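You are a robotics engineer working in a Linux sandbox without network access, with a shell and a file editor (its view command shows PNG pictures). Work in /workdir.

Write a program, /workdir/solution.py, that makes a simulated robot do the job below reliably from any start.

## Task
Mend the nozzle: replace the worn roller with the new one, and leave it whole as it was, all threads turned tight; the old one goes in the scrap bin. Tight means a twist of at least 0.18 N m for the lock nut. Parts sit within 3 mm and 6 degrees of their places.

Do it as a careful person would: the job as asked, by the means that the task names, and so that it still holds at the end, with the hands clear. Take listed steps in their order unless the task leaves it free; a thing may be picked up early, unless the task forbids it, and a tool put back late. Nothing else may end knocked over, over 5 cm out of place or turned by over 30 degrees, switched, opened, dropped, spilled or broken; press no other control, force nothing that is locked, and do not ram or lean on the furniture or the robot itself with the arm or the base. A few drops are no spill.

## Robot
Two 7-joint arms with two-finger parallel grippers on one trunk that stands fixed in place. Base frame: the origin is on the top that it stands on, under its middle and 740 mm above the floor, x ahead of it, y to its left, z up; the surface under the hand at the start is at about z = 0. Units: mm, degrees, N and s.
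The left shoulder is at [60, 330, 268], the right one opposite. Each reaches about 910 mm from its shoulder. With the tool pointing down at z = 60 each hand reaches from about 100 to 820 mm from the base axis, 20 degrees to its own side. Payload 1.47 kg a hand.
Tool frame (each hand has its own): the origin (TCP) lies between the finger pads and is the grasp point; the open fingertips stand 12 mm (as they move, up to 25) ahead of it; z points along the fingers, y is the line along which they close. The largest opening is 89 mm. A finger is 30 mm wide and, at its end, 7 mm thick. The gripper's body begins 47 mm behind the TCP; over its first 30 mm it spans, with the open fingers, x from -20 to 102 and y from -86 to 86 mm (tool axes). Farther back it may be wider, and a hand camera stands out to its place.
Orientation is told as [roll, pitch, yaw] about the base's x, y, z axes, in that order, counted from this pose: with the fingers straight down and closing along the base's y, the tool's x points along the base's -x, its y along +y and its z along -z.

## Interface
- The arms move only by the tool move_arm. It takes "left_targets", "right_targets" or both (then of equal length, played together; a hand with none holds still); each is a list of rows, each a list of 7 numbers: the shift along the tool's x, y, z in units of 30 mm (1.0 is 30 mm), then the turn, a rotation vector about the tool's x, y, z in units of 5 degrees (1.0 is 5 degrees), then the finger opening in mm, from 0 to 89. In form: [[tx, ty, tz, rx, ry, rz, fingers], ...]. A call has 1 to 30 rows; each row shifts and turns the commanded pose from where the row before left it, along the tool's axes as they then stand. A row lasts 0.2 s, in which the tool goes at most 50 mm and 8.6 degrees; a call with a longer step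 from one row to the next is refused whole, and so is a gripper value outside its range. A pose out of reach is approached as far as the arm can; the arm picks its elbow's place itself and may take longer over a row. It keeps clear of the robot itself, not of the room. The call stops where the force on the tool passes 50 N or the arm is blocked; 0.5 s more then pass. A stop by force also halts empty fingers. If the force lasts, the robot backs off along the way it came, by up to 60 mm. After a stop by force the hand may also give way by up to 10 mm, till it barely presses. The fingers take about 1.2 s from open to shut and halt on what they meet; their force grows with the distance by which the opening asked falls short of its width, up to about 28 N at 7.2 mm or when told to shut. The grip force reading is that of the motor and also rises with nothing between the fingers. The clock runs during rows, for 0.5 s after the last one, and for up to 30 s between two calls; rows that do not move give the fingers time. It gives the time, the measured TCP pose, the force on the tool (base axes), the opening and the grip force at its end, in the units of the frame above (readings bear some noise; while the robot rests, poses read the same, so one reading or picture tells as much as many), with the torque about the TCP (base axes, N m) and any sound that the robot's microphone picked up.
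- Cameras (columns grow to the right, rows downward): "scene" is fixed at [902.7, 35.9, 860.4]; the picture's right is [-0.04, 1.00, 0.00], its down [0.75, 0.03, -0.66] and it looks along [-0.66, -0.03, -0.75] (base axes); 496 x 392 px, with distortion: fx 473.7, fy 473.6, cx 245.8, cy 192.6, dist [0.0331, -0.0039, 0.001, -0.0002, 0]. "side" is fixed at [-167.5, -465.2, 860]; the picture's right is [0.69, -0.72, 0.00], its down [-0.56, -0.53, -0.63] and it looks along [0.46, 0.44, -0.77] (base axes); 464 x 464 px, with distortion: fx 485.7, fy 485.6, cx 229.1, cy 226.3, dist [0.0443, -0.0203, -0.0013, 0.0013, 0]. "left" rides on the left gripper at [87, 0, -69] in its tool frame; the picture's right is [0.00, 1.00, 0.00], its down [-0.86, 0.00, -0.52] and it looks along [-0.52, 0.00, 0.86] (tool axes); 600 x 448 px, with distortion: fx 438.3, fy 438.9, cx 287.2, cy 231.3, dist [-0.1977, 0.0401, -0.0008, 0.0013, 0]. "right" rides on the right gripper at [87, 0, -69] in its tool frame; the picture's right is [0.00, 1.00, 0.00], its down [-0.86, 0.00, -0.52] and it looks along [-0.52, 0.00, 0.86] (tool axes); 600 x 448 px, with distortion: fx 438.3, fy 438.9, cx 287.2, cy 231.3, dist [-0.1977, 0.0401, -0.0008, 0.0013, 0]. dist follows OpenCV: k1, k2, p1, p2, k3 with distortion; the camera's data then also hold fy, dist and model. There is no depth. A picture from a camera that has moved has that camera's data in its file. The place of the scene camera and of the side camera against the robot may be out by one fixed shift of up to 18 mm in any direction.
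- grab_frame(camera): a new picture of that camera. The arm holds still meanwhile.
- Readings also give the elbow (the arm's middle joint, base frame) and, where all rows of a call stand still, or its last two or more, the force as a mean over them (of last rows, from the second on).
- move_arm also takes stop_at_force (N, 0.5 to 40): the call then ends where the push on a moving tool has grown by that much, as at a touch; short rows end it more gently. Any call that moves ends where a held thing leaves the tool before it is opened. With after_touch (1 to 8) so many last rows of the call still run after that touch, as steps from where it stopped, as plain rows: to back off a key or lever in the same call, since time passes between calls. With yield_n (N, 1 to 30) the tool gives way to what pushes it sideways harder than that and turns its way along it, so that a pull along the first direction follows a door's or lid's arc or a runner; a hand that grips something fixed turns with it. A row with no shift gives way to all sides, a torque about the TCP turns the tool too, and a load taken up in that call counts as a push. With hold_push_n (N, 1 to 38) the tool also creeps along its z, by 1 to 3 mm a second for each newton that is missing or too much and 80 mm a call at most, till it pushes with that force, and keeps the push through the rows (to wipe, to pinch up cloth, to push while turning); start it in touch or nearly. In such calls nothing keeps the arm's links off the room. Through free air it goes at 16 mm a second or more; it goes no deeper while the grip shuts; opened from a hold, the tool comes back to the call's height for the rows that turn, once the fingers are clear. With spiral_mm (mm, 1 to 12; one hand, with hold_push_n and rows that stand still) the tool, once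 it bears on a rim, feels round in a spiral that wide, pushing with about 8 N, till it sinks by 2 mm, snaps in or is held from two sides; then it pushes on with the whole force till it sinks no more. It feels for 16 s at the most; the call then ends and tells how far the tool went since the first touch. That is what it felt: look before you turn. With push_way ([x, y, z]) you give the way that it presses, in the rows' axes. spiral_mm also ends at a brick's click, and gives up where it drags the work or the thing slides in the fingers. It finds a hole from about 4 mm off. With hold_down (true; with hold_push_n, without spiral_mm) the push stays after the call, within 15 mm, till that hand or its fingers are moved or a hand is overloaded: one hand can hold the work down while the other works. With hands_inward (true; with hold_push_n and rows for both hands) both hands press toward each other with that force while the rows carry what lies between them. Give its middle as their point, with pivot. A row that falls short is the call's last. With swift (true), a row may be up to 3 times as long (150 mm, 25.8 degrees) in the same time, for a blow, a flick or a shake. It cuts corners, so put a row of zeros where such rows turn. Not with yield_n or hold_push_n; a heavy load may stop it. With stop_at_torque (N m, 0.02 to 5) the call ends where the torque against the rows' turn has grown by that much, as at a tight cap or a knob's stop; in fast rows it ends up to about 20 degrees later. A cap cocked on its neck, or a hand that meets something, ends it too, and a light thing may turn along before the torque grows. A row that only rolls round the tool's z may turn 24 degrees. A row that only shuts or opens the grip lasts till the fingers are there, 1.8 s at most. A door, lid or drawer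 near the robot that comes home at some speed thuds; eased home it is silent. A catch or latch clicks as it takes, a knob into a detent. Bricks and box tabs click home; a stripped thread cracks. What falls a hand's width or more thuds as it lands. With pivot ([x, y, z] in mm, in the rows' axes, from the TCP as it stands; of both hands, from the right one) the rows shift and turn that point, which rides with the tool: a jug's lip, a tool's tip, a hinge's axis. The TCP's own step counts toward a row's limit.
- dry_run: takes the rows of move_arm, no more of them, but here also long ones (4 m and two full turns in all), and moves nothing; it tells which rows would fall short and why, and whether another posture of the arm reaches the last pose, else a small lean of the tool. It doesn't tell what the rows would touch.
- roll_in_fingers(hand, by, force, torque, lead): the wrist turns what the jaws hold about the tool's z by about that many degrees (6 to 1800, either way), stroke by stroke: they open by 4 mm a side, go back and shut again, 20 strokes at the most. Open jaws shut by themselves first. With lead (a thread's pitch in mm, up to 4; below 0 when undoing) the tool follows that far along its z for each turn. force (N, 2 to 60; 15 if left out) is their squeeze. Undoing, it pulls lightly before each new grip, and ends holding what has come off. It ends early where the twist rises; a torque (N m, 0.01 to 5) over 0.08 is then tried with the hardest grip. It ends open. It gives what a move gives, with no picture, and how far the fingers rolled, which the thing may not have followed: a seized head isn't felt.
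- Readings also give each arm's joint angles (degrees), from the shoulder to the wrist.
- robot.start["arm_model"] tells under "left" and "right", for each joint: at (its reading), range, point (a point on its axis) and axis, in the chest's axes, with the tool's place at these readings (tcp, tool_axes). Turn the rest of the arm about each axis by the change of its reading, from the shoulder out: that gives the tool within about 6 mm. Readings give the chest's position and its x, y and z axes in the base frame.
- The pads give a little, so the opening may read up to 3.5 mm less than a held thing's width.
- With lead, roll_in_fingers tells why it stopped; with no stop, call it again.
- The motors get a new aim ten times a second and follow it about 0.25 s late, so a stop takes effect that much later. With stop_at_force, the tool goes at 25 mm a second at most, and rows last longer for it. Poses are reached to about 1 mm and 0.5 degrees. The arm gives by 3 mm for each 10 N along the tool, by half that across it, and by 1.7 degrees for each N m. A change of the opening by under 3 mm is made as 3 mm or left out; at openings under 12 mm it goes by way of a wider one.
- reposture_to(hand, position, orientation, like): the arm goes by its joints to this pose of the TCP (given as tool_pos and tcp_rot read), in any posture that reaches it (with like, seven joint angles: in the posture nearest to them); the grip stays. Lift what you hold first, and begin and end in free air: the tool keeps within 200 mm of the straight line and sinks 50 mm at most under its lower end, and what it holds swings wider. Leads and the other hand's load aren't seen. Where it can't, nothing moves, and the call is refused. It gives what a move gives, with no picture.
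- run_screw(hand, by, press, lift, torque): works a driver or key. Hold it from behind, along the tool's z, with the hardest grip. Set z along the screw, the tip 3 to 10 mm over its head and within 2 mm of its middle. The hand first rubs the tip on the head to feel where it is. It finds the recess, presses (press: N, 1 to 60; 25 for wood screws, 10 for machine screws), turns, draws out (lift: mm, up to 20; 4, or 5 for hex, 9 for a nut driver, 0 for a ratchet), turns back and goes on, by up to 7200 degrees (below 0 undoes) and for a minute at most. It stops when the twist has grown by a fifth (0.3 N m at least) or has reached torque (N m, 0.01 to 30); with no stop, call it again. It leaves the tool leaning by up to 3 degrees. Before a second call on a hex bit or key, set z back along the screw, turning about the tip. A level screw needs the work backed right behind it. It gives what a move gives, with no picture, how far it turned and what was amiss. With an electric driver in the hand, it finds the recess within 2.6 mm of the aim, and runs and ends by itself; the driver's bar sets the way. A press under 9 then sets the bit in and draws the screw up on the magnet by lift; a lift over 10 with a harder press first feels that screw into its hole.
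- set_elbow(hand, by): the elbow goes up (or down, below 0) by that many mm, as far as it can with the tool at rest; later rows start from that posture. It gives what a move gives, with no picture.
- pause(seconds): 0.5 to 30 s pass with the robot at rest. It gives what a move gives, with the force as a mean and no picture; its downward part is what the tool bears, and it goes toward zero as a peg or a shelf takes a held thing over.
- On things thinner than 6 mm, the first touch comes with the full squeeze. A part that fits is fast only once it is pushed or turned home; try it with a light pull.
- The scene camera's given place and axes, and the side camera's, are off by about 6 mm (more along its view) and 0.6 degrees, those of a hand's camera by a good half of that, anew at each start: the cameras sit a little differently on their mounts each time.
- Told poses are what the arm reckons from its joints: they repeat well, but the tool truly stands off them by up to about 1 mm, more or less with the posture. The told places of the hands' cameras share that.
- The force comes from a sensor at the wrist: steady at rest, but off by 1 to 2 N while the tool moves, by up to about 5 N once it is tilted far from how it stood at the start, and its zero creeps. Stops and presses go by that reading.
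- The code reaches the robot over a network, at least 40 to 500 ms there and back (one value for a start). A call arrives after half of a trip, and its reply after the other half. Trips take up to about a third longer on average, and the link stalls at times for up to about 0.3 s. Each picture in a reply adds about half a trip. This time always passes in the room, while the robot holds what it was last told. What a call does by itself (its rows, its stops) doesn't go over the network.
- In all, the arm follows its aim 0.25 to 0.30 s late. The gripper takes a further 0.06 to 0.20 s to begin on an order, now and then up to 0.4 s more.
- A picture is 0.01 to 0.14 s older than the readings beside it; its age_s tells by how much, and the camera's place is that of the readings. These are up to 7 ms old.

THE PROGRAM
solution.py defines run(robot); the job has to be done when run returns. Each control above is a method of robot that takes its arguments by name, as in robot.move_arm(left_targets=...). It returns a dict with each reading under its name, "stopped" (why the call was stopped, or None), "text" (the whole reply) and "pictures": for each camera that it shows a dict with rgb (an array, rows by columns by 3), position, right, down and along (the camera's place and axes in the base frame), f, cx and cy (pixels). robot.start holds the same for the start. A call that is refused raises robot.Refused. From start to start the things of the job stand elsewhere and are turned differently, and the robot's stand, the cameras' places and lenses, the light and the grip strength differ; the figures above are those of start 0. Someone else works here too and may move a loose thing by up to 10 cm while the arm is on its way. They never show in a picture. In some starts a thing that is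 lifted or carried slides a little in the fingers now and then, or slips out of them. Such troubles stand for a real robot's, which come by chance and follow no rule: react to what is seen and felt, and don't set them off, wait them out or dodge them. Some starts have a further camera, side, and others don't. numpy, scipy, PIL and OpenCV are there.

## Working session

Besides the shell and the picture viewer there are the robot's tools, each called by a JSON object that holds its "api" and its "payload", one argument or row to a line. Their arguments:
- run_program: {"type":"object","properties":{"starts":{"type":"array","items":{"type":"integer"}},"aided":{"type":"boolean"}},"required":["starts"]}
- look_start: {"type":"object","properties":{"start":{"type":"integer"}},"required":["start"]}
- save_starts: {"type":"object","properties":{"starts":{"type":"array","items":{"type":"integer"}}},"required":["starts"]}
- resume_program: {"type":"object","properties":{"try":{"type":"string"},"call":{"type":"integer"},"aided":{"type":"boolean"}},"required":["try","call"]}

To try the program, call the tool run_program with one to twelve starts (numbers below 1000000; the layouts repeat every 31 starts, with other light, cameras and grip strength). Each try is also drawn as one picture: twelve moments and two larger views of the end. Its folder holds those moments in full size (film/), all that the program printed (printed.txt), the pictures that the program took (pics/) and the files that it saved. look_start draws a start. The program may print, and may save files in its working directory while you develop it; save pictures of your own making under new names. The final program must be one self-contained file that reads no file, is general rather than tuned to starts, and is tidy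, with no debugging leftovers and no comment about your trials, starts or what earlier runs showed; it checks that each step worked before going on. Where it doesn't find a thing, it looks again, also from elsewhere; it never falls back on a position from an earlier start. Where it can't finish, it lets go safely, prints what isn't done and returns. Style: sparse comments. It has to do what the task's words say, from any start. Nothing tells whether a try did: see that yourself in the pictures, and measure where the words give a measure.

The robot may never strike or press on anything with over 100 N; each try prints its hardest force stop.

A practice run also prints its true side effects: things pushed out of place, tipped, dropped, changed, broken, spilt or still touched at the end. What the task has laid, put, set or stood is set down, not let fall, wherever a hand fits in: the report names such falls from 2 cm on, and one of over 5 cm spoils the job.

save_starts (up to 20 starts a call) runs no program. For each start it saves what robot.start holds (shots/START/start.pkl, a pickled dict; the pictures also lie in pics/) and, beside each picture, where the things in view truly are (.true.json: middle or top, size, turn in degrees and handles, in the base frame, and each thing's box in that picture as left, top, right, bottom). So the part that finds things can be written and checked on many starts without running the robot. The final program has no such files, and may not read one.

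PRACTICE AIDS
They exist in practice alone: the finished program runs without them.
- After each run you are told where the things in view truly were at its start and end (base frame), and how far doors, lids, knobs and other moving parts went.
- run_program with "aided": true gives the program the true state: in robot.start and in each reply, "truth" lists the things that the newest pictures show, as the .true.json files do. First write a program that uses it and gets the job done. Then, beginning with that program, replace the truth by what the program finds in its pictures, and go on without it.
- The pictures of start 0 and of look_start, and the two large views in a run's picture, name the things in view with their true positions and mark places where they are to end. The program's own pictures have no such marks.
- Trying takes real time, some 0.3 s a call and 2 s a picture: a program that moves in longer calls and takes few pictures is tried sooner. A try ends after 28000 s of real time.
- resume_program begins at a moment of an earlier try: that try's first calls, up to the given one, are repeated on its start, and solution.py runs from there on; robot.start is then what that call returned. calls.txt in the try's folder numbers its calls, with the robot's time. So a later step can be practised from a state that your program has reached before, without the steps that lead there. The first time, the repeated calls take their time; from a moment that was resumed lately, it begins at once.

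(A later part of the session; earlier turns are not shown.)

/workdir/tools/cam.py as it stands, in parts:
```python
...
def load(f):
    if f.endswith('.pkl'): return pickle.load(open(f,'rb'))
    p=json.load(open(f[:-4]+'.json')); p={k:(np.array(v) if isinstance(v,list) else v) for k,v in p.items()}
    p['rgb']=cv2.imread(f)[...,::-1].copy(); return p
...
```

{"api": "run_program", "payload": {
  "starts": [0,1]
}}

```text
start 0: the program ran to its end; ended at 74 s after 56 calls; force stops 0; side effects: none; picture: runs/013_start0/film.png
truly, at the start (base frame, mm): new roller middle [277.0, -348.0, 23.0], turned 124.0 degrees; sole plate middle [306.0, 20.0, 45.0], turned -90.0 degrees; lock nut middle [352.0, 96.0, 46.0], turned -90.0 degrees; lock nut middle [352.0, -56.0, 46.0], turned -90.0 degrees; worn roller middle [284.0, 20.0, 36.0], turned -90.0 degrees; scrap bin top [265.0, 345.0, 8.0], turned -90.0 degrees; turbo nozzle middle [339.0, 20.0, 31.0], turned -90.0 degrees; scrap bin middle [265.0, 345.0, 35.0], turned -90.0 degrees; leaflet middle [581.0, 81.0, 133.0], turned -100.0 degrees
truly, at the end (base frame, mm): new roller middle [277.0, -348.0, 23.0], turned 124.0 degrees; sole plate middle [306.0, 20.0, 45.0], turned -90.0 degrees; lock nut middle [352.0, 96.0, 46.0], turned -90.0 degrees; lock nut middle [352.0, -56.0, 46.0], turned -90.0 degrees; worn roller middle [284.0, 20.0, 36.0], turned -90.0 degrees; scrap bin top [265.0, 345.0, 8.0], turned -90.0 degrees; turbo nozzle middle [339.0, 20.0, 31.0], turned -90.0 degrees; leaflet middle [581.0, 81.0, 133.0], turned -100.0 degrees; scrap bin middle [265.0, 345.0, 35.0], turned -90.0 degrees
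zero (0.1 0.1 0.5|-0.1 -0.1 0.2) (0.1 0.0 0.5|-0.1 -0.1 0.2) (0.1 0.0 0.5|-0.1 -0.1 0.2) (0.1 0.0 0.5|-0.1 -0.1 0.2) (0.1 0.0 0.5|-0.1 -0.1 0.2) (0.1 0.0 0.5|-0.1 -0.1 0.2)
pause (0.1 0.0 0.5|-0.1 -0.1 0.2) (0.1 0.0 0.5|-0.1 -0.1 0.2) (0.1 0.0 0.5|-0.1 -0.1 0.2)
x.3 (-0.2 0.0 0.5|-0.1 -0.1 0.2) (-0.5 0.0 0.5|-0.1 -0.1 0.2) (0.5 0.1 0.4|-0.1 -0.1 0.2) (0.1 0.1 0.4|-0.1 -0.1 0.2) (-0.2 0.1 0.4|-0.1 -0.1 0.2) (0.4 0.0 0.4|-0.1 -0.1 0.2) (-0.0 0.0 0.4|-0.1 -0.1 0.2) (-0.3 0.0 0.4|-0.1 -0.1 0.2)
z1 (-0.3 0.1 0.2|-0.1 -0.1 0.2) (-0.5 0.2 0.1|-0.1 -0.1 0.2) (0.8 0.1 -0.1|-0.1 -0.1 0.2) (-0.6 0.1 0.0|-0.1 -0.1 0.1) (0.6 0.3 -0.1|-0.1 -0.1 0.2) (-0.2 -0.1 0.0|-0.1 -0.1 0.1) (-0.1 0.0 0.0|-0.1 -0.1 0.2) (-0.2 0.0 1.0|-0.1 -0.1 0.2)
z10 (0.5 0.3 0.7|-0.1 -0.2 0.2) (-0.2 0.0 0.5|0.0 -0.1 0.2) (0.2 -0.4 0.4|-0.1 -0.2 0.2) (-0.1 0.6 0.7|0.0 0.0 0.2) (0.5 0.5 0.4|0.0 -0.1 0.1) (-0.2 0.0 0.6|0.1 0.0 0.1) (0.3 -0.3 0.1|0.0 0.0 0.1) (-0.1 0.3 0.8|0.1 0.0 0.1)
z10slow (0.2 0.1 0.5|0.0 0.0 0.1) (0.2 0.4 0.7|0.0 0.0 0.1) (0.3 -0.2 -0.1|0.0 0.0 0.1) (0.3 0.4 0.6|0.0 0.0 0.1) (0.4 0.0 0.2|0.0 0.0 0.1) (0.3 0.0 0.2|0.0 0.0 0.1) (-0.1 0.1 0.5|0.0 0.0 0.1) (-0.0 0.3 0.5|0.0 0.0 0.1)
z10guard (0.3 0.5 0.9|0.0 -0.1 0.1) (0.1 0.2 0.2|0.1 0.0 0.1) (0.3 0.2 0.8|0.0 -0.1 0.1) (0.4 0.1 -0.1|0.1 0.0 0.1) (0.4 0.1 0.6|0.0 0.0 0.1) (0.3 0.3 -0.1|0.1 0.0 0.1) (0.2 0.2 0.7|0.0 0.0 0.1) (-0.1 0.4 -0.3|0.1 0.0 0.1)
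y60 (0.3 -0.1 0.4|0.0 0.0 0.1) (0.6 -0.3 0.2|0.0 0.0 0.1) (0.1 -0.1 0.4|0.0 0.0 0.1) (-0.4 0.1 0.2|0.0 0.0 0.1) (-0.1 0.0 0.4|0.0 0.0 0.1) (0.1 0.2 -0.1|0.0 0.0 0.1)
t: 73.5
left_tool_pos: [354.5, 96.2, 121.9]
left_tcp_rot: [0.0, 0.0, 90.1]
left_ft_force: [-0.1, 0.1, -0.3]
left_mean force: [0.06, -0.3, -0.31]
left_torque: [0.0, -0.01, 0.0]
left_grip_width: 88.7
left_grasp_force: 0.2
left_joint angles: [40.6, -8.4, -2.2, 145.2, -0.5, 43.2, -51.0]
left_elbow: [68.1, 326.0, 566.0]
right_tool_pos: [367.4, -135.3, 306.4]
right_tcp_rot: [0.0, 0.0, 0.0]
right_ft_force: [0.1, 0.1, 0.0]
right_mean force: [0.07, -0.01, 0.02]
right_torque: [0.0, 0.01, 0.0]
right_grip_width: 88.7
right_grasp_force: 0.0
right_joint angles: [54.6, -23.8, -18.3, 125.9, -7.5, 76.9, -140.5]
right_elbow: [31.0, -399.0, 556.0]
left joints allow a turn about the tool's z of: [130.0, -230.0]
chest position: [0.1, -0.2, 267.8]
chest axes: [[1.0, 0.0, 0.0], [0.0, 1.0, 0.0], [0.0, 0.0, 1.0]]

start 1: the program ran to its end; ended at 70 s after 56 calls; force stops 0; side effects: none; picture: runs/013_start1/film.png
truly, at the start (base frame, mm): new roller middle [264.0, -239.0, 23.0], turned 167.0 degrees; sole plate middle [306.0, 20.0, 45.0], turned -90.0 degrees; lock nut middle [352.0, 96.0, 46.0], turned -90.0 degrees; lock nut middle [352.0, -56.0, 46.0], turned -90.0 degrees; worn roller middle [284.0, 20.0, 36.0], turned -90.0 degrees; scrap bin top [265.0, 345.0, 8.0], turned -90.0 degrees; leaflet middle [594.0, -78.0, 133.0], turned -78.0 degrees; turbo nozzle middle [339.0, 20.0, 31.0], turned -90.0 degrees; scrap bin middle [265.0, 345.0, 35.0], turned -90.0 degrees
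truly, at the end (base frame, mm): new roller middle [264.0, -239.0, 23.0], turned 167.0 degrees; sole plate middle [306.0, 20.0, 45.0], turned -90.0 degrees; lock nut middle [352.0, 96.0, 46.0], turned -90.0 degrees; lock nut middle [352.0, -56.0, 46.0], turned -90.0 degrees; worn roller middle [284.0, 20.0, 36.0], turned -90.0 degrees; scrap bin top [265.0, 345.0, 8.0], turned -90.0 degrees; turbo nozzle middle [339.0, 20.0, 31.0], turned -90.0 degrees; leaflet middle [594.0, -78.0, 133.0], turned -78.0 degrees; scrap bin middle [265.0, 345.0, 35.0], turned -90.0 degrees
zero (-0.1 0.3 0.4|-0.1 0.3 -0.1) (-0.1 0.3 0.4|-0.1 0.3 -0.1) (-0.1 0.3 0.4|-0.1 0.3 -0.1) (-0.1 0.3 0.4|-0.1 0.3 -0.1) (-0.1 0.3 0.4|-0.1 0.3 -0.1) (-0.1 0.3 0.4|-0.1 0.3 -0.1)
pause (-0.1 0.3 0.4|-0.1 0.3 -0.1) (-0.1 0.3 0.4|-0.1 0.3 -0.1) (-0.1 0.3 0.4|-0.1 0.3 -0.1)
x.3 (-0.4 0.3 0.4|-0.1 0.3 -0.1) (0.4 0.2 0.5|-0.1 0.3 -0.1) (-0.0 0.3 0.4|-0.1 0.3 -0.1) (-0.3 0.2 0.5|-0.1 0.3 -0.1) (0.3 0.1 0.5|-0.1 0.3 -0.1) (-0.1 0.1 0.4|-0.1 0.3 -0.1) (-0.3 0.1 0.4|-0.1 0.3 -0.1) (-0.6 0.1 0.4|-0.1 0.3 -0.1)
z1 (0.5 -0.1 0.2|-0.1 0.3 -0.1) (-0.3 0.1 0.1|-0.1 0.3 -0.1) (-0.5 0.1 0.1|-0.1 0.3 -0.1) (0.4 -0.2 0.0|0.0 0.3 -0.1) (-0.5 0.2 0.1|-0.1 0.3 -0.1) (-0.5 0.0 0.1|-0.1 0.3 -0.1) (0.4 -0.2 0.0|-0.1 0.3 -0.1) (0.4 -0.2 1.0|-0.1 0.3 -0.1)
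z10 (0.1 0.3 0.6|-0.1 0.2 -0.1) (-0.6 0.1 0.5|0.0 0.3 -0.1) (0.1 0.2 0.1|-0.1 0.2 -0.1) (-0.2 -0.1 0.6|0.0 0.3 -0.1) (0.3 0.4 0.3|-0.1 0.2 -0.1) (-0.3 0.0 0.1|0.0 0.3 -0.1) (0.3 0.2 0.4|-0.1 0.2 -0.1) (-0.7 0.2 0.4|0.0 0.3 -0.1)
z10slow (0.6 0.0 0.6|-0.1 0.3 -0.1) (0.1 0.0 0.2|-0.1 0.3 -0.1) (-0.2 -0.2 0.2|-0.1 0.3 -0.1) (0.1 0.0 0.3|-0.1 0.3 -0.1) (-0.0 -0.2 0.7|-0.1 0.3 -0.1) (-0.1 -0.1 0.4|-0.1 0.3 -0.1) (0.1 -0.4 0.6|-0.1 0.3 -0.1) (-0.5 0.1 0.7|-0.1 0.3 -0.1)
z10guard (0.2 -0.3 0.5|-0.1 0.2 -0.1) (0.1 -0.3 0.2|0.0 0.3 -0.1) (-0.0 -0.1 0.8|-0.1 0.2 -0.1) (-0.1 0.1 0.2|0.0 0.3 -0.1) (-0.2 -0.2 0.6|-0.1 0.2 -0.1) (-0.0 -0.3 0.2|0.0 0.3 -0.1) (-0.0 0.0 0.4|-0.1 0.2 -0.1) (-0.0 -0.2 0.2|0.0 0.3 -0.1)
y60 (-0.2 -0.2 0.2|-0.1 0.2 -0.0) (-0.5 0.1 0.1|-0.1 0.2 -0.0) (-0.2 -0.5 0.1|-0.1 0.2 -0.0) (-0.1 -0.2 -0.1|-0.1 0.2 -0.0) (-0.2 0.0 0.0|-0.1 0.2 -0.0) (-0.6 0.0 0.4|-0.1 0.2 -0.0)
t: 70.4
left_tool_pos: [353.8, 96.0, 122.4]
left_tcp_rot: [0.2, 0.1, 90.0]
left_ft_force: [-0.1, 0.2, -0.1]
left_mean force: [0.01, -0.12, -0.01]
left_torque: [-0.02, -0.01, 0.01]
left_grip_width: 88.8
left_grasp_force: 0.1
left_joint angles: [48.0, -8.5, -9.6, 145.2, -1.8, 43.3, -50.1]
left_elbow: [72.0, 329.9, 565.0]
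right_tool_pos: [444.4, -128.1, 266.7]
right_tcp_rot: [0.0, 0.0, 0.0]
right_ft_force: [0.1, 0.3, -0.1]
right_mean force: [0.02, 0.29, -0.09]
right_torque: [-0.05, 0.01, 0.0]
right_grip_width: 88.8
right_grasp_force: 0.1
right_joint angles: [46.9, -8.5, -18.1, 119.2, -2.8, 68.8, -150.0]
right_elbow: [76.1, -337.0, 564.8]
left joints allow a turn about the tool's z of: [130.0, -230.0]
chest position: [-0.1, 0.1, 268.1]
chest axes: [[1.0, 0.0, 0.0], [0.0, 1.0, 0.0], [0.0, 0.0, 1.0]]
```

```bash
cd /workdir; ls -l --time-style=full-iso solution.py runs/013_start*/ | cut -c30-; head -30 runs/007_start0/printed.txt | cut -c1-200
```

```text
 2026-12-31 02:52:22.394028904 +0000 solution.py



039 1970-01-01 00:00:00.000000000 +0000 calls.txt
096 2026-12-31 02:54:00.009626723 +0000 film
151 1970-01-01 00:00:00.000000000 +0000 film.png
096 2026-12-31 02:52:53.840965546 +0000 pics
365 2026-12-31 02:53:54.089626474 +0000 printed.txt
584 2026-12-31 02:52:53.531087115 +0000 solution.py



039 1970-01-01 00:00:00.000000000 +0000 calls.txt
096 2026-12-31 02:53:58.469626658 +0000 film
459 1970-01-01 00:00:00.000000000 +0000 film.png
096 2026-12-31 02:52:54.261623950 +0000 pics
438 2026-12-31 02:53:52.633626412 +0000 printed.txt
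584 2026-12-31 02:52:53.969924719 +0000 solution.py
go right t 2.5 cmd [ 330. -330.  300.] pos [330.7, -329.6, 300.5] [0.0, 0.0, 0.0] F [0.4, 0.1, -0.2] T [-0.01, 0.06, 0.01] w 88.7 0.0 j7 -156.0 stop None pics []
go left t 4.5 cmd [352.  96. 110.] pos [351.9, 96.6, 109.9] [0.0, 0.3, 0.0] F [-0.5, -0.1, 0.1] T [0.0, -0.07, 0.01] w 31.3 0.0 j7 -138.8 stop None pics []
go left t 6.0 cmd [352.  96.  71.] pos [352.6, 96.3, 70.2] [-0.1, 0.2, 0.0] F [-0.2, 0.1, 0.0] T [-0.01, -0.04, 0.0] w 31.3 0.1 j7 -141.3 stop None pics []
go left t 7.5 cmd [352.  96.  71.] pos [352.4, 96.2, 70.4] [-0.2, 0.2, 0.0] F [-0.3, -0.3, 0.3] T [-0.07, -0.07, 0.04] w 25.2 27.6 j7 -141.3 stop None pics []
spin left t 10.6 cmd [352.   96.   71.8] pos [351.9, 95.9, 72.4] [-0.1, 0.0, -89.8] F [-1.6, -0.1, 2.6] T [-0.01, -0.05, -0.04] w 25.2 28.1 j7 129.0 stop None pics []
go left t 12.1 cmd [352.   96.   73.2] pos [351.8, 96.0, 72.4] [-0.1, 0.0, -89.9] F [0.1, -0.8, -3.1] T [0.02, -0.08, 0.01] w 25.2 27.8 j7 128.9 stop None pics []
    truth lock nut [352.0, 97.0, 46.0] 179.0 0 [38.0, 55.0]
    truth lock nut [353.0, -55.0, 46.0] -89.0 0 [37.0, 54.0]
    truth turbo nozzle [339.0, 21.0, 31.0] -90.0 0 [8.0, 53.0]
go left t 13.2 cmd [352.   96.   71.8] pos [351.8, 96.0, 72.4] [-0.1, 0.0, -89.9] F [-1.0, 0.5, -0.3] T [-0.01, -0.06, 0.03] w 25.2 28.0 j7 128.9 stop None pics []
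go left t 14.2 cmd [352.   96.   71.8] pos [352.2, 95.8, 71.9] [-0.1, 0.0, -89.9] F [0.5, -0.2, 1.3] T [0.0, -0.01, 0.01] w 31.3 0.1 j7 128.8 stop None pics []
go left t 15.1 cmd [352.   96.   83.8] pos [352.0, 96.7, 83.3] [-0.1, 0.0, -89.9] F [-0.2, -0.1, -0.2] T [0.01, -0.03, 0.0] w 31.3 0.1 j7 129.1 stop None pics []
spin left t 18.1 cmd [352.   96.   83.8] pos [351.9, 96.3, 83.7] [-0.2, 0.0, -0.3] F [-0.2, -0.1, -0.3] T [0.01, -0.03, -0.01] w 31.3 0.0 j7 -141.0 stop None pics []
go left t 19.2 cmd [352.   96.   71.8] pos [352.4, 96.1, 72.0] [-0.2, 0.0, 0.0] F [0.3, 0.0, 0.4] T [-0.01, 0.02, 0.0] w 31.3 0.0 j7 -141.2 stop None pics []
go left t 20.7 cmd [352.   96.   71.8] pos [351.8, 96.8, 72.0] [-0.1, 0.1, 0.0] F [-0.8, 2.0, 0.3] T [0.02, -0.02, 0.01] w 25.2 27.8 j7 -141.1 stop None pics []
spin left t 23.8 cmd [352.   96.   72.5] pos [351.7, 96.1, 72.9] [0.1, 0.0, -89.9] F [-0.1, -0.4, -0.2] T [0.06, 0.0, 0.02] w 25.2 27.9 j7 129.0 stop None pics []
go left t 25.2 cmd [352.  96.  74.] pos [351.5, 96.2, 73.4] [0.1, 0.1, -90.1] F [-0.2, -0.4, -4.8] T [0.07, -0.02, -0.01] w 25.2 27.8 j7 129.0 stop None pics []
    truth lock nut [352.0, 96.0, 48.0] 89.0 0 [39.0, 56.0]
    truth lock nut [353.0, -56.0, 46.0] -89.0 0 [37.0, 55.0]
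    truth turbo nozzle [339.0, 20.0, 31.0] -90.0 0 [8.0, 54.0]
go left t 26.3 cmd [352.   96.   72.5] pos [351.9, 96.0, 72.9] [0.2, 0.0, -90.0] F [0.0, -0.2, -2.0] T [0.03, -0.02, -0.01] w 25.2 27.8 j7 128.9 stop None pics []
go left t 27.4 cmd [352.   96.   72.5] pos [352.0, 96.0, 73.0] [0.2, 0.0, -90.0] F [0.1, -0.2, -0.1] T [0.02, 0.01, 0.0] w 31.3 0.1 j7 128.9 stop None pics []
go left t 28.3 cmd [352.   96.   84.5] pos [352.4, 96.6, 85.0] [0.2, -0.1, -90.0] F [-0.3, 0.0, 0.1] T [0.01, -0.05, 0.0] w 31.3 0.2 j7 128.8 stop None pics []
spin left t 31.4 cmd [352.   96.   84.5] pos [351.9, 96.4, 85.1] [0.1, -0.1, -0.1] F [0.1, -0.1, -0.1] T [0.02, 0.0, 0.01] w 31.3 0.0 j7 -140.7 stop None pics []
go left t 32.4 cmd [352.   96.   72.5] pos [352.0, 96.2, 73.2] [0.1, 0.0, 0.0] F [-0.1, 0.0, 0.0] T [-0.01, -0.02, -0.01] w 31.3 0.1 j7 -140.9 stop None pics []
go left t 33.7 cmd [352.   96.   72.5] pos [351.7, 96.3, 72.8] [0.1, 0.0, 0.0] F [-0.2, -0.5, -0.1] T [-0.03, 0.02, 0.01] w 25.2 28.0 j7 -140.9 stop None pics []
spin left t 37.5 cmd [352.   96.   73.2] pos [351.5, 96.7, 73.6] [0.1, -0.1, -90.1] F [-0.1, -0.3, -0.8] T [-0.01, -0.01, 0.03] w 25.2 28.0 j7 128.4 stop None pics []
go left t 39.0 cmd [352.   96.   74.8] pos [352.2, 96.4, 75.2] [0.2, 0.1, -90.2] F [-0.4, -0.4, -4.7] T [0.05, -0.05, -0.02] w 25.2 27.7 j7 128.6 stop None pics []
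    truth lock nut [352.0, 96.0, 50.0] -1.0 0 [41.0, 58.0]
    truth lock nut [353.0, -56.0, 46.0] -89.0 0 [37.0, 55.0]
```

```bash
cd /workdir; sed -n '/^def run/,$p' runs/010_start0/solution.py; head -12 runs/010_start0/printed.txt | cut -c1-200; grep -h "T " runs/008_start0/printed.txt | head -20 | cut -c1-200
```

```text
def run(robot):
    L=Arm(robot,'left');Rr=Arm(robot,'right')
    Rr.go([330,-330,300])
    P=np.array([352,96,150.]);L.go(P,ori(90))
    for i in range(4):
        L.p,L.R=L.meas();L.go(P,ori(90))
    undo(L,[352,96])
    L.snap('held0')
    park(L,[400,200])
    L.snap('park0')
    undo(L,[352,-56])
    park(L,[400,260])
    truth(robot,['lock nut'])
    L.look([352,96,45],170,yaw=90,name='stud0')
    L.look([320,20,45],260,yaw=0,name='stud1')
    Arm.quiet=False
    L.go([352,20,120],ori(90),g=26);L.go([352,20,66],stop_at_force=5);L.snap('tab0')
    if L.last['stopped']: return
    L.go(g=0);L.go(L.p+[0,0,30],step=5);L.snap('tab1');truth(robot,['sole plate'])
    L.go(L.p+[0,0,20]);L.go([200,20,L.p[2]]);L.go([200,20,65]);L.go([200,20,15],stop_at_force=4);truth(robot,['sole plate']);L.snap('tab2')
    L.go(g=30,hold=3);L.snap('tab3');L.go(L.p+[0,0,60]);truth(robot,['sole plate'])
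    Arm.quiet=True
    L.look([160,20,10],260,yaw=90,name='plate0')
    L.look([300,20,45],260,yaw=0,pitch=20,name='in0')
    L.look([284,130,45],170,yaw=90,pitch=0,name='in1')
    L.look([284,130,45],170,yaw=0,pitch=0,name='in2')
    L.look([284,-90,45],170,yaw=0,pitch=0,name='in3')
go r 2.5 | c 330 -330 300 | p 330.5 -329.2 299.8 | r 0 0 0 | F 0.1 0.2 -0.3 | T -0.03 0.02 0.01 | w 88.7 0.0 | 
go l 5.5 | c 352 96 150 | p 352 95.9 148.8 | r -0.1 -0.2 90.2 | F 0.1 0 -0.4 | T 0 0.02 -0.01 | w 88.7 0.0 | 
go l 6.5 | c 352 96 150 | p 351.8 95.8 151 | r 0 0.1 90 | F -0.5 -0.1 0.2 | T -0.01 -0.06 0 | w 88.7 0.1 | 
go l 7.3 | c 352 96 150 | p 352.1 96.8 149.5 | r 0 0.1 90 | F -0.4 -0.1 0 | T 0.01 -0.06 0 | w 88.7 0.1 | 
go l 8.2 | c 352 96 150 | p 351.9 95.2 150.6 | r 0 0.1 89.9 | F -0.2 0 -0.3 | T 0 -0.02 0 | w 88.7 0.0 | 
go l 9.1 | c 352 96 150 | p 352 96.5 149.4 | r 0 0.1 90 | F -0.4 0.1 0.1 | T -0.02 -0.06 0 | w 88.7 0.1 | 
go l 13.5 | c 352 91 70 | p 352.6 91.2 72.1 | r 0 -0.2 89.9 | F 0.5 1.4 3.2 | T 0.03 0.02 -0.03 | w 30.9 0.0 | 
raw l 24.5 | c 352.2 91.1 72 | p 352.2 91.1 72 | r 0.1 0 89.8 | F -0.8 1.2 4.9 | T 0.05 0.11 -0.06 | w 31.6 0.7 | 
raw l 41.1 | c 352 91.2 72 | p 352 91.2 72 | r 0.1 -0.1 89.7 | F -0.9 0 3.2 | T 0.03 0.07 -0.02 | w 31.6 1.2 | 
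raw l 57.9 | c 352.1 91.1 74.1 | p 352.1 91.1 74.1 | r -0.1 0 89.8 | F 0.1 0.1 0.2 | T -0.02 0.01 0.01 | w 31.3 0.0 | 
raw l 75.0 | c 351.8 90.6 75.6 | p 351.8 90.6 75.6 | r -0.1 -0.1 89.9 | F -0.1 0.3 -0.4 | T -0.04 0.01 0 | w 31.3 0.0 | 
raw l 89.2 | c 352.4 101 77.9 | p 352.4 101 77.9 | r 0 0.1 -90.1 | F 0 0.8 -0.4 | T -0.01 -0.01 0 | w 25.2 27.7 | 
go r 2.5 | c 330 -330 300 | p 330.7 -329.6 300.5 | r 0 0 0 | F 0.4 0.1 -0.2 | T -0.01 0.06 0.01 | w 88.7 0.0 | 
go l 4.7 | c 352 96 110 | p 351.5 95.7 109.4 | r 0 0.1 -9.8 | F -0.3 -0.1 0.3 | T 0.02 -0.04 0 | w 31.3 0.0 | 
go l 5.9 | c 352 96 70 | p 352 96.5 70 | r 0 0.1 -9.8 | F -0.1 0.1 0 | T -0.01 -0.02 0 | w 31.3 0.1 | 
go l 6.9 | c 352 96 110 | p 353 95.6 111.2 | r -0.2 -0.2 -9.8 | F 0.1 0.1 0.4 | T -0.03 -0.01 -0.01 | w 31.3 0.1 | 
go l 8.2 | c 352 96 70 | p 351.7 96.3 70 | r 0 0.1 -9.8 | F 0 0.2 -0.1 | T -0.02 0 0.01 | w 31.3 0.0 | 
raw l 11.2 | c 348.9 98.3 74.5 | p 348.9 98.3 74.5 | r -0.1 -0.7 133.3 | F 3 -7.1 -1.4 | T -0.24 0.08 0.17 | w 25.8 27.6 | stopped in row 9 (left hand): the force on the tool passed its limit at 90 N 
raw l 16.9 | c 346.5 102.4 83.9 | p 346.5 102.4 83.9 | r -0.3 1 -88.6 | F -0.3 0 -0.2 | T 0 -0.04 0 | w 30.9 0.0 | 
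raw l 21.0 | c 346 102.7 84.6 | p 346 102.7 84.6 | r -1.2 0.5 -136.4 | F -0.3 0 -0.2 | T 0 -0.05 0 | w 0.0 22.7 | 
raw l 25.4 | c 346 102.2 84.8 | p 346 102.2 84.8 | r -0.5 1.1 -88.9 | F -0.5 0.2 0.2 | T -0.03 -0.07 0 | w 30.9 0.0 | 
raw l 29.5 | c 347.2 102.6 85.8 | p 347.2 102.6 85.8 | r -1.3 0.3 -136.3 | F -0.2 -0.2 0.2 | T 0.03 -0.03 0.01 | w 0.0 22.9 | 
raw l 34.0 | c 346.5 102.4 85.8 | p 346.5 102.4 85.8 | r -0.5 1.1 -88.8 | F -0.3 0.1 0.3 | T 0 -0.06 -0.01 | w 30.9 0.0 | 
raw l 38.0 | c 346.5 102.6 87.5 | p 346.5 102.6 87.5 | r -1.2 0.4 -136.5 | F -0.5 -0.1 0.2 | T 0.01 -0.07 0.01 | w 0.0 22.9 | 
raw l 42.5 | c 346.3 102.3 87.4 | p 346.3 102.3 87.4 | r -0.4 1.2 -88.7 | F 0 0 0 | T 0 0 0.01 | w 30.9 0.0 | 
raw l 46.6 | c 346.1 102.6 89 | p 346.1 102.6 89 | r -1.2 0.2 -136.7 | F 0.1 0 0.2 | T 0.01 0 0 | w 0.0 23.2 | 
raw l 51.1 | c 345.8 102.2 88.3 | p 345.8 102.2 88.3 | r -0.5 1.1 -89 | F -0.5 0.3 -0.1 | T -0.05 -0.08 0.01 | w 30.9 0.0 | 
raw l 54.9 | c 346.8 102.4 90.3 | p 346.8 102.4 90.3 | r -1.2 0.2 -136.6 | F 0.2 -0.3 0.2 | T 0.05 0.02 0 | w 0.0 22.6 | 
raw l 59.4 | c 346.1 102.2 90.6 | p 346.1 102.2 90.6 | r -0.3 1.2 -88.9 | F 0.2 0.3 -0.1 | T -0.05 0.04 0.01 | w 30.9 0.1 | 
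raw l 63.5 | c 347 102.7 90.8 | p 347 102.7 90.8 | r -1.1 0.4 -136.6 | F -0.2 0.2 -0.1 | T -0.04 -0.03 -0.01 | w 0.0 22.7 | 
raw l 68.0 | c 346.2 102.1 91.4 | p 346.2 102.1 91.4 | r -0.3 1.2 -89.1 | F -0.2 -0.1 0.2 | T 0.01 -0.02 0.01 | w 30.9 0.0 | 
raw l 72.0 | c 346.8 102.6 92.7 | p 346.8 102.6 92.7 | r -1.2 0.2 -136.5 | F 0 0 0.2 | T -0.01 0 0 | w 0.0 22.9 | 
```

```bash
cd /workdir; mkdir -p src; cat > src/motion.py <<'E'
import math

import cv2
import numpy as np
from scipy.optimize import least_squares
from scipy.spatial.transform import Rotation

DOWN = np.diag([-1.0, 1.0, -1.0, 1.0])
SHOULDERS = {"left": (60, 330), "right": (60, -330)}


def pose(x=0.0, y=0.0, z=0.0, yaw=0.0, pitch=0.0, roll=0.0):
    frame = np.eye(4)
    frame[:3, :3] = Rotation.from_euler("xyz", [roll, pitch, yaw], degrees=True).as_matrix()
    frame[:3, 3] = x, y, z
    return frame


def inv(frame):
    return np.linalg.inv(frame)


def apply(frame, points):
    return np.asarray(points, float) @ frame[:3, :3].T + frame[:3, 3]


def heading(frame):
    return math.degrees(math.atan2(-frame[0, 1], frame[1, 1]))


def turn_of(frame):
    return Rotation.from_matrix(frame[:3, :3]).as_rotvec(degrees=True)


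def step_pose(six):
    frame = np.eye(4)
    frame[:3, :3] = Rotation.from_rotvec(six[3:], degrees=True).as_matrix()
    frame[:3, 3] = six[:3]
    return frame


def raised(frame, by):
    return pose(z=by) @ frame


def at_height(frame, z):
    return raised(frame, z - frame[2, 3])


class Arm:
    """One arm; `aim` tracks the commanded tool pose that the rows are relative to."""

    def __init__(self, robot, name):
        self.robot, self.name = robot, name
        self.reply = robot.start
        self.aim = self.tool
        self.opening = 0.0 if self.read("grasp_force") > 5 else min(self.width, 89.0)

    def read(self, key):
        return self.reply[f"{self.name}_{key}"]

    @property
    def tool(self):
        roll, pitch, yaw = self.read("tcp_rot")
        return pose(*self.read("tool_pos"), yaw, pitch, roll) @ DOWN

    @property
    def width(self):
        return self.read("grip_width")

    @property
    def force(self):
        return np.array(self.reply.get(f"{self.name}_mean force", self.read("ft_force")), float)

    def wrist_turn(self, frame):
        """Heading counted from the wrist's end stop, and the bearing of that stop."""
        x, y = SHOULDERS[self.name]
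        stop = math.degrees(math.atan2(frame[1, 3] - y, frame[0, 3] - x))
        return (heading(frame) - stop) % 360, stop

    def path(self, start, goal, step, turn):
        yaw0, yaw1 = sum(self.wrist_turn(start)), sum(self.wrist_turn(goal))
        if abs((yaw1 - yaw0 + 180) % 360 - 180) < 5 and np.linalg.norm(goal[:3, 3] - start[:3, 3]) < 50:
            yaw1 = yaw0 + (yaw1 - yaw0 + 180) % 360 - 180
        lean0 = pose(yaw=-yaw0) @ start
        lean = turn_of(inv(lean0) @ pose(yaw=-yaw1) @ goal)
        shift = goal[:3, 3] - start[:3, 3]
        count = max(1, math.ceil(np.linalg.norm(shift) / step),
                    math.ceil((abs(yaw1 - yaw0) + np.linalg.norm(lean)) / turn))
        frames = []
        for share in np.arange(1, count + 1) / count:
            frame = pose(yaw=yaw0 + share * (yaw1 - yaw0)) @ lean0 @ step_pose([0, 0, 0, *(share * lean)])
            frame[:3, 3] = start[:3, 3] + share * shift
            frames.append(frame)
        return frames

    def play(self, rows, **options):
        """Runs rows of (mm, degrees, opening); true if the call was stopped."""
        scaled = [[float(v) for v in np.divide(row, [30, 30, 30, 5, 5, 5, 1])] for row in rows]
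        self.reply = self.robot.move_arm(**{f"{self.name}_targets": scaled}, **options)
        self.opening = rows[-1][6]
        pivot = pose(*options.get("pivot", (0, 0, 0)))
        before = self.aim
        for row in rows:
            self.aim = self.aim @ pivot @ step_pose(row[:6]) @ inv(pivot)
        miss = inv(self.aim) @ self.tool
        miss = np.r_[miss[:3, 3], turn_of(miss)]
        far = np.linalg.norm(self.aim[:3, 3] - before[:3, 3]) > 60
        if self.reply["stopped"] or "hold_push_n" in options or np.linalg.norm(miss[:3]) > 2.5:
            self.aim = self.tool
        elif np.linalg.norm(self.force) < 4:
            self.aim = self.aim @ step_pose(miss * (0.6 if far else 0.25))
        return bool(self.reply["stopped"])

    def move(self, *goals, opening=None, step=45.0, turn=8.0, rest=0, **options):
        opening = self.opening if opening is None else opening
        for goal in goals:
            while True:
                frames = [self.aim] + self.path(self.aim, goal, step, turn)
                steps = [inv(a) @ b for a, b in zip(frames, frames[1:])]
                rows = [[*s[:3, 3], *turn_of(s), opening] for s in steps]
                last = len(rows) + rest <= 30
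                rows = rows + [[0] * 6 + [opening]] * rest if last else rows[:25]
                if self.play(rows, **options):
                    return True
                if last:
                    break
        return False

    def fingers(self, opening):
        self.play([[0] * 6 + [opening]] * 3)
        return self.width
E
cat > tools/dbg.py <<'E'

import pickle
def show(a,tag=''):
    L=a.reply;n=a.name
    j=lambda v:' '.join('%g'%round(float(x),2) for x in v)
    print(tag,n[0],L['t'],'| c',j(np.round(a.aim[:3,3],1)),'| p',j(L[n+'_tool_pos']),'| r',j(L[n+'_tcp_rot']),'| F',j(a.force),'| T',j(L[n+'_torque']),'| w',L[n+'_grip_width'],'|',(L['stopped'] or '')[:110].replace('stopped in ','').replace('the force on the tool ',''))
def extra(a):
    print('   >>',[l for l in a.reply['text'].split('\n') if not l.startswith(('left','right','chest','t:'))])
def snap(a,name):
    r=a.robot.grab_frame(camera=a.name);pic=dict(r['pictures'][a.name]);pic['truth']=r.get('truth');pic['w']=a.width
    pickle.dump(pic,open(name+'.pkl','wb'));cv2.imwrite(name+'.png',pic['rgb'][...,::-1])
def look(a,target,dist,yaw=0,pitch=0,name=None):
    T=pose(0,0,0,yaw,pitch)@DOWN
    T[:3,3]=np.array(target,float)-T[:3,:3]@(np.array([-.517,0,.856])*dist+[87,0,-69])
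    a.move(T);snap(a,name)
def truth(robot,names=None,cam='scene',quiet=False):
    T=robot.grab_frame(camera=cam)['truth']
    T=T['things'] if isinstance(T,dict) else T
    for t in T:
        if not quiet and 'centre' in t and (names is None or t['name'] in names): print('    truth',t['name'],t['centre'],t['yaw'],t['tilt'],t['foot_top_z'])
    return T
def tp(*a,**k): return pose(*a,**k)@DOWN
E
cat src/motion.py tools/dbg.py > solution.py; cat >> solution.py <<'E'
def run(robot):
    L=Arm(robot,'left');R=Arm(robot,'right')
    L.move(raised(L.aim,60),tp(300,400,300,90))
    look(R,[284,20,45],230,yaw=-90,name='e0');look(R,[310,20,45],260,yaw=180,name='e1')
    roller=pose(277,-348,23,124+90,0,0)
    roller=roller@pose(roll=0)
    grip=pose(z=20,yaw=90)@DOWN
    R.move(raised(roller@grip,80),opening=60);R.move(roller@grip,stop_at_force=5);show(R,'at');R.fingers(0);show(R,'grip')
    R.move(raised(R.aim,70),step=15);truth(robot,['new roller'])
    seat=pose(283.2,19.3,36,180)
    def hold(dy,z,tilt): return seat@pose(0,110+dy,z)@pose(roll=-tilt)@pose(0,-110,0)@grip
    R.move(hold(-3.5,60,5));R.move(hold(-3.5,38,5));truth(robot,['new roller']);show(R,'above')
    R.move(hold(-3.5,23,5),stop_at_force=5);show(R,'lowend');truth(robot,['new roller'])
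    R.move(hold(5,23,5),step=1,stop_at_force=3);show(R,'slide');truth(robot,['new roller','turbo nozzle'])
    dy=(inv(seat)@R.aim@inv(grip)@pose(0,110,0))[1,3]-110;print('dy',dy)
    dy-=1.8
    R.move(hold(dy,23,5));R.move(hold(dy,23,0),step=3,stop_at_force=8);show(R,'level');truth(robot,['new roller'])
    R.move(hold(dy,13,0),step=3,stop_at_force=12);show(R,'down');truth(robot,['new roller'])
    R.fingers(46);truth(robot,['new roller','turbo nozzle']);R.move(raised(R.aim,80))
    look(R,[284,20,45],230,yaw=-90,name='s0');look(R,[284,20,45],260,yaw=180,name='s1')
    R.move(tp(330,-330,250,-90))
    look(L,[160,20,10],260,yaw=90,name='pl0');look(L,[160,20,10],260,yaw=180,name='pl1')
    T=[t for t in truth(robot,['sole plate'],'left') if t['name']=='sole plate'][0]
    x,y=T['centre'][0]+46,T['centre'][1]
    L.move(tp(x,y,90,90),opening=26);L.move(tp(x,y,50,90));L.move(tp(x,y,38.5,90),stop_at_force=5);show(L,'tab');L.fingers(0);show(L,'c')
    L.fingers(18);show(L,'o');L.move(at_height(L.aim,28),stop_at_force=5);show(L,'deep');L.fingers(0);show(L,'c');snap(L,'p0')
    L.move(at_height(L.aim,110),step=15);snap(L,'p1');truth(robot,['sole plate'])
    L.move(tp(351.5,19.5,110,90));snap(L,'p2');truth(robot,['sole plate','turbo nozzle'])
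    L.move(tp(351.5,19.5,83,90),step=15);snap(L,'p3');show(L,'hover');truth(robot,['sole plate'])
    L.move(tp(351.5,19.5,55,90),step=3,stop_at_force=4);show(L,'set');truth(robot,['sole plate','turbo nozzle']);snap(L,'p4')
    L.fingers(18);L.move(raised(L.aim,60));truth(robot,['sole plate','turbo nozzle'])
    look(L,[320,20,45],260,yaw=180,name='q0');look(L,[352,96,45],170,yaw=90,name='q1')
E
```

```text
(no output)
```

{"api": "resume_program", "payload": {
  "try": "runs/011_start0",
  "call": 128,
  "aided": true
}}

```text
start 0: the program did not end by itself; ended at 28512 s after 4973 calls; force stops 0; side effects: tn roll is still touched; picture: runs/014_start0/film.png
truly, at the start (base frame, mm): new roller middle [277.0, -348.0, 23.0], turned 124.0 degrees; sole plate middle [306.0, 20.0, 45.0], turned -90.0 degrees; lock nut middle [352.0, 96.0, 46.0], turned -90.0 degrees; lock nut middle [352.0, -56.0, 46.0], turned -90.0 degrees; worn roller middle [284.0, 20.0, 36.0], turned -90.0 degrees; scrap bin top [265.0, 345.0, 8.0], turned -90.0 degrees; turbo nozzle middle [339.0, 20.0, 31.0], turned -90.0 degrees; scrap bin middle [265.0, 345.0, 35.0], turned -90.0 degrees; leaflet middle [581.0, 81.0, 133.0], turned -100.0 degrees
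truly, at the end (base frame, mm): new roller middle [279.0, -124.0, 97.0], turned 103.0 degrees; sole plate middle [153.0, 18.0, 11.0], turned -90.0 degrees; lock nut middle [401.0, 205.0, 9.0], turned 91.0 degrees; lock nut middle [401.0, 264.0, 9.0], turned 90.0 degrees; worn roller middle [264.0, 345.0, 28.0], turned -90.0 degrees; scrap bin top [265.0, 345.0, 8.0], turned -90.0 degrees; turbo nozzle middle [338.0, 20.0, 31.0], turned -90.0 degrees; leaflet middle [581.0, 81.0, 133.0], turned -100.0 degrees; scrap bin middle [265.0, 345.0, 35.0], turned -90.0 degrees
at r 302.0 | c 277.1 -348.7 42.8 | p 277.1 -349.2 42.6 | r -0.5 -0.3 -56.1 | F 0.1 0.6 0 | T -0.08 0.03 0.01 | w 59.8 | 
grip r 303.9 | c 277.1 -348.8 42.7 | p 277.2 -349.2 42.7 | r -0.5 -0.4 -56.1 | F -0.07 0.51 0.58 | T -0.28 -0.1 -0.07 | w 40.1 | 
    truth new roller [275.0, -348.0, 93.0] 124.0 2 [70.0, 117.0]
    truth new roller [278.0, -127.0, 97.0] 104.0 7 [63.0, 131.0]
above r 308.5 | c 278.3 -130 116.9 | p 278.3 -130 116.9 | r 0.2 5.1 -76.1 | F -0.2 -18.2 -1.3 | T 1.54 -0.01 0.41 | w 39.4 | 
lowend r 309.5 | c 278.3 -130 116.9 | p 278.3 -130 116.9 | r 0.2 5.1 -76.1 | F -0.2 -18.1 -1.3 | T 1.53 -0.01 0.41 | w 39.4 | 
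    truth new roller [278.0, -127.0, 97.0] 104.0 7 [63.0, 131.0]
```

```bash
cd /workdir; ls runs/014_start0 | head -30; sed -n '127,150p' runs/014_start0/calls.txt | cut -c1-260; tail -2 runs/014_start0/calls.txt | cut -c1-260
```

```text
calls.txt
e0.pkl
e0.png
e1.pkl
e1.png
film
film.png
pics
printed.txt
solution.py
127 289.7 s move_arm
128 289.2 s grab_frame
129 290.3 s move_arm
130 291.7 s move_arm
131 293.8 s move_arm
132 293.9 s grab_frame
133 294.9 s move_arm
134 295.0 s grab_frame
135 297.0 s move_arm
136 302.0 s move_arm
137 303.9 s move_arm
138 305.6 s move_arm
139 305.7 s grab_frame
140 307.6 s move_arm
141 308.5 s move_arm
142 308.6 s grab_frame
143 309.5 s move_arm
144 309.7 s grab_frame
145 315.4 s move_arm
146 321.1 s move_arm
147 326.8 s move_arm
148 332.5 s move_arm
149 338.1 s move_arm
150 343.8 s move_arm
5100 28505.8 s move_arm
5101 28511.5 s move_arm
```

View /workdir/runs/014_start0/film.png

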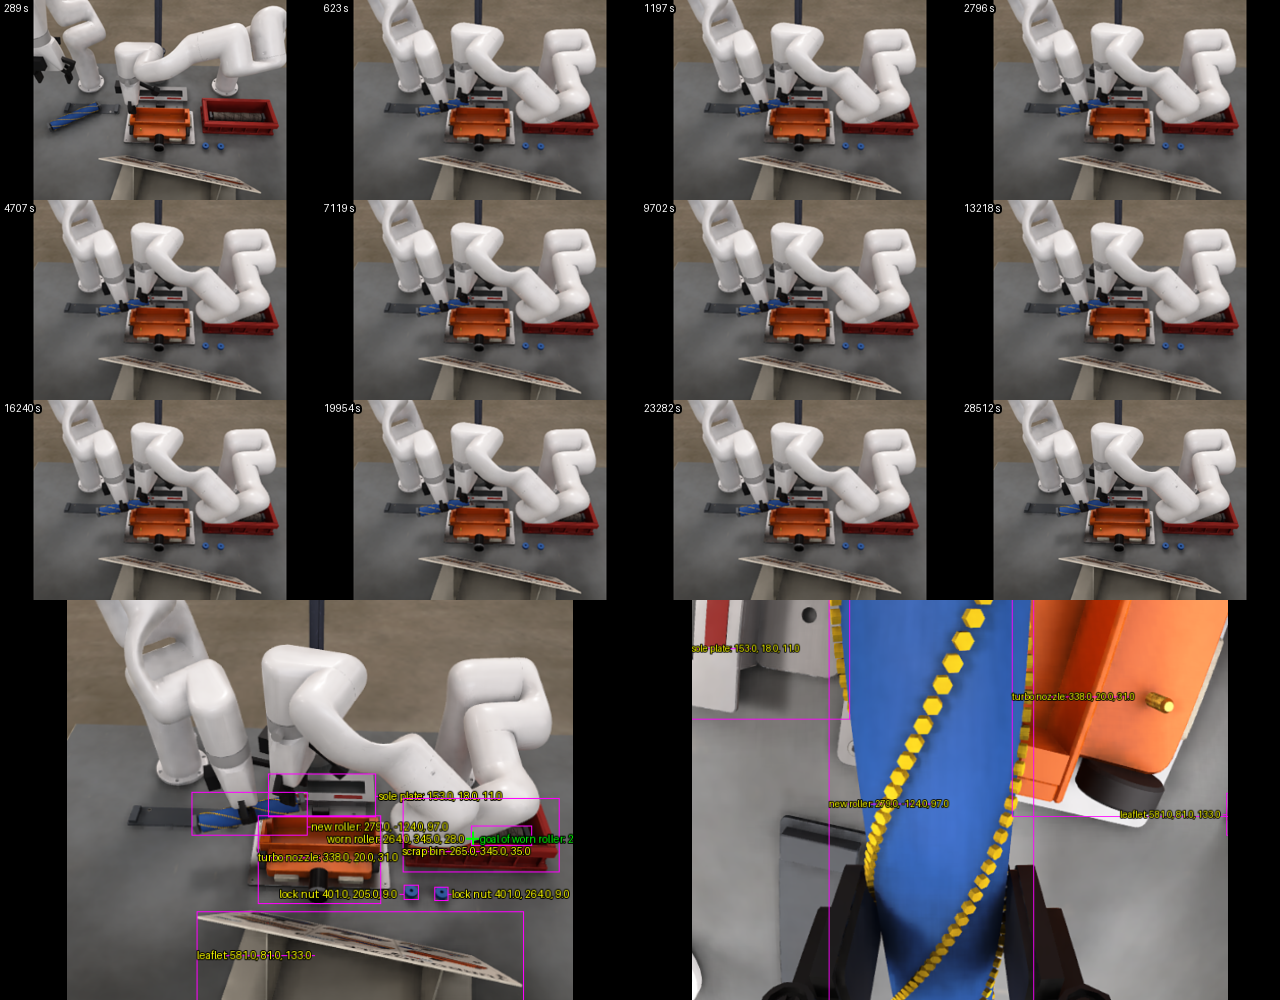

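```bash
cd /workdir; sed -n '/^def run/,$p' runs/011_start0/solution.py | tail -8; tail -5 runs/011_start0/printed.txt | cut -c1-200; ls runs/014_start0/film runs/014_start0/pics; python3 -c "
import pickle
for n in ['e2','e3','e4']:
    p=pickle.load(open('runs/011_start0/%s.pkl'%n,'rb'));print(n,p['tcp'],p['rot'])
"; sed -n '118,129p' runs/011_start0/calls.txt
```

```text
    L.go(L.p+[0,0,50]);L.go([265,345,L.p[2]]);L.go([265,345,70],stop_at_force=8);L.go([265,345,30],stop_at_force=4);L.snap('b0');L.go(g=46,hold=2);L.go(L.p+[0,0,100]);truth(robot,['worn roller','scrap bin'])
    Arm.quiet=True
    L.go([284,130,170]);
    L.look([284,130,35],170,yaw=90,pitch=0,name='e1')
    L.look([300,20,45],260,yaw=0,pitch=25,name='e0')
    L.look([284,130,35],170,yaw=0,pitch=20,name='e2')
    L.look([284,-90,35],170,yaw=0,pitch=20,name='e3')
    L.look([284,-90,35],170,yaw=-90,pitch=0,name='e4')
go l 272.9 | c 264.6 345.6 60.6 | p 264.6 345.6 60.6 | r -0.2 -0.2 90 | F -0.4 -0.2 0.5 | T -0.06 0 -0.03 | w 34.3 28.3 | stopped in row 1 (left hand): the force on the tool changed by as much as was 
go l 274.8 | c 264.6 345.6 60.6 | p 264.6 345.6 60.5 | r -0.2 -0.2 90 | F -0.2 0.3 -0.3 | T -0.05 -0.02 0 | w 45.6 0.1 | 
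go l 276.1 | c 264.6 345.6 160.6 | p 264.2 345.4 160.5 | r -0.3 -0.2 90 | F -0.1 0.3 0 | T -0.06 -0.02 -0.01 | w 45.6 0.1 | 
    truth worn roller [265.0, 346.0, 28.0] -90.0 0 [8.0, 48.0]
    truth scrap bin [265.0, 345.0, 35.0] -90.0 0 [0.0, 70.0]
runs/014_start0/film:
00_289s.png
01_623s.png
02_1197s.png
03_2796s.png
04_4707s.png
05_7119s.png
06_9702s.png
07_13218s.png
08_16240s.png
09_19954s.png
10_23282s.png
11_28512s.png

runs/014_start0/pics:
164_left.json
164_left.png
168_right.json
168_right.png
170_right.json
170_right.png
176_scene.json
176_scene.png
179_scene.json
179_scene.png
181_scene.json
181_scene.png
e2 [308.2, 130.2, 107.4] [0.0, 19.7, 0.0]
e3 [309.2, -90.7, 106.9] [0.4, 19.8, 0.2]
e4 [283.0, -89.7, 111.4] [0.1, -0.2, -90.1]
118 278.1 s move_arm
119 279.2 s move_arm
120 279.3 s grab_frame
121 282.4 s move_arm
122 282.6 s grab_frame
123 284.1 s move_arm
124 284.3 s grab_frame
125 286.4 s move_arm
126 286.5 s grab_frame
127 289.7 s move_arm
128 289.8 s grab_frame
```

```bash
cd /workdir; python3 - <<'E'
s=open('src/motion.py').read()
a=s.index('    def wrist_turn');b=s.index('    def fingers')
s=s[:a]+'''    def wrist_turn(self, frame):
        """Heading counted from the wrist's end stop, and the bearing of that stop."""
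        x, y = SHOULDERS[self.name]
        stop = math.degrees(math.atan2(frame[1, 3] - y, frame[0, 3] - x))
        return (heading(frame) - stop) % 360, stop

    def path(self, goal, step, turn):
        """Poses from the aim to the goal, turning the way round that the wrist allows."""
        start = self.aim
        joint = self.read("joint angles")[6]
        wound = (180 + joint if self.name == "left" else 180 - joint) + self.wrist_turn(start)[1]
        yaw0 = wound + wrapped(heading(start) - wound)
        yaw1 = sum(self.wrist_turn(goal))
        shift = goal[:3, 3] - start[:3, 3]
        if abs(wrapped(yaw1 - yaw0)) < 5 and np.linalg.norm(shift[:2]) < 50:
            yaw1 = yaw0 + wrapped(yaw1 - yaw0)
        lean0 = pose(yaw=-yaw0) @ start
        lean = turn_of(inv(lean0) @ pose(yaw=-yaw1) @ goal)
        count = max(1, math.ceil(np.linalg.norm(shift) / step),
                    math.ceil((abs(yaw1 - yaw0) + np.linalg.norm(lean)) / turn))
        frames = [start]
        for share in np.arange(1, count + 1) / count:
            frame = pose(yaw=yaw0 + share * (yaw1 - yaw0)) @ lean0 @ step_pose([0, 0, 0, *(share * lean)])
            frame[:3, 3] = start[:3, 3] + share * shift
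            frames.append(frame)
        return frames

    def play(self, rows, **options):
        """Runs rows of (mm, degrees, opening); true if they were stopped or fell short."""
        if self.reply["t"] > self.deadline:
            raise OutOfTime
        scaled = [[float(v) for v in np.divide(row, [30, 30, 30, 5, 5, 5, 1])] for row in rows]
        self.reply = self.robot.move_arm(**{f"{self.name}_targets": scaled}, **options)
        self.opening = rows[-1][6]
        pivot = pose(*options.get("pivot", (0, 0, 0)))
        before = self.aim
        for row in rows:
            self.aim = self.aim @ pivot @ step_pose(row[:6]) @ inv(pivot)
        miss = inv(self.aim) @ self.tool
        miss = np.r_[miss[:3, 3], turn_of(miss)]
        short = np.linalg.norm(miss[:3]) > 6 or np.linalg.norm(miss[3:]) > 4
        if self.reply["stopped"] or "hold_push_n" in options or short:
            self.aim = self.tool
        elif np.linalg.norm(self.force) < 4:
            far = np.linalg.norm(self.aim[:3, 3] - before[:3, 3]) > 60 or np.linalg.norm(miss[:3]) > 1.5
            self.aim = self.aim @ step_pose(miss * (0.7 if far else 0.25))
        return bool(self.reply["stopped"]) or (short and "hold_push_n" not in options)

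    def move(self, *goals, opening=None, step=45.0, turn=8.0, rest=0, **options):
        opening = self.opening if opening is None else opening
        for goal in goals:
            frames = self.path(goal, step, turn)
            steps = [inv(a) @ b for a, b in zip(frames, frames[1:])]
            rows = [[*s[:3, 3], *turn_of(s), opening] for s in steps] + [[0] * 6 + [opening]] * rest
            for first in range(0, len(rows), 30):
                if self.play(rows[first:first + 30], **options):
                    return True
        return False

'''+s[b:]
s=s.replace('''class Arm:''','''def wrapped(angle, period=360):
    return (angle + period / 2) % period - period / 2


class OutOfTime(Exception):
    pass


class Arm:''').replace('''        self.aim = self.tool
        self.opening =''','''        self.deadline = robot.start["t"] + TIME_LIMIT
        self.aim = self.tool
        self.opening =''').replace('SHOULDERS =','TIME_LIMIT = 300\nSHOULDERS =')
open('src/motion.py','w').write(s)
t=open('solution.py').read()
t=t[t.index('def run(robot)'):].replace("L.move(raised(L.aim,60),tp(300,400,300,90))","L.move(raised(L.aim,60),tp(300,400,300,90));show(L,'away')")
t=t.replace("R.move(hold(-3.5,60,5));R.move(hold(-3.5,38,5));","assert not R.move(hold(-3.5,60,5),hold(-3.5,38,5));")
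open('/tmp/r.py','w').write(t)
E
cat src/motion.py tools/dbg.py /tmp/r.py > solution.py; python3 -c "import ast;ast.parse(open('solution.py').read())"; grep -n "while" solution.py
```

```text
(no output)
```

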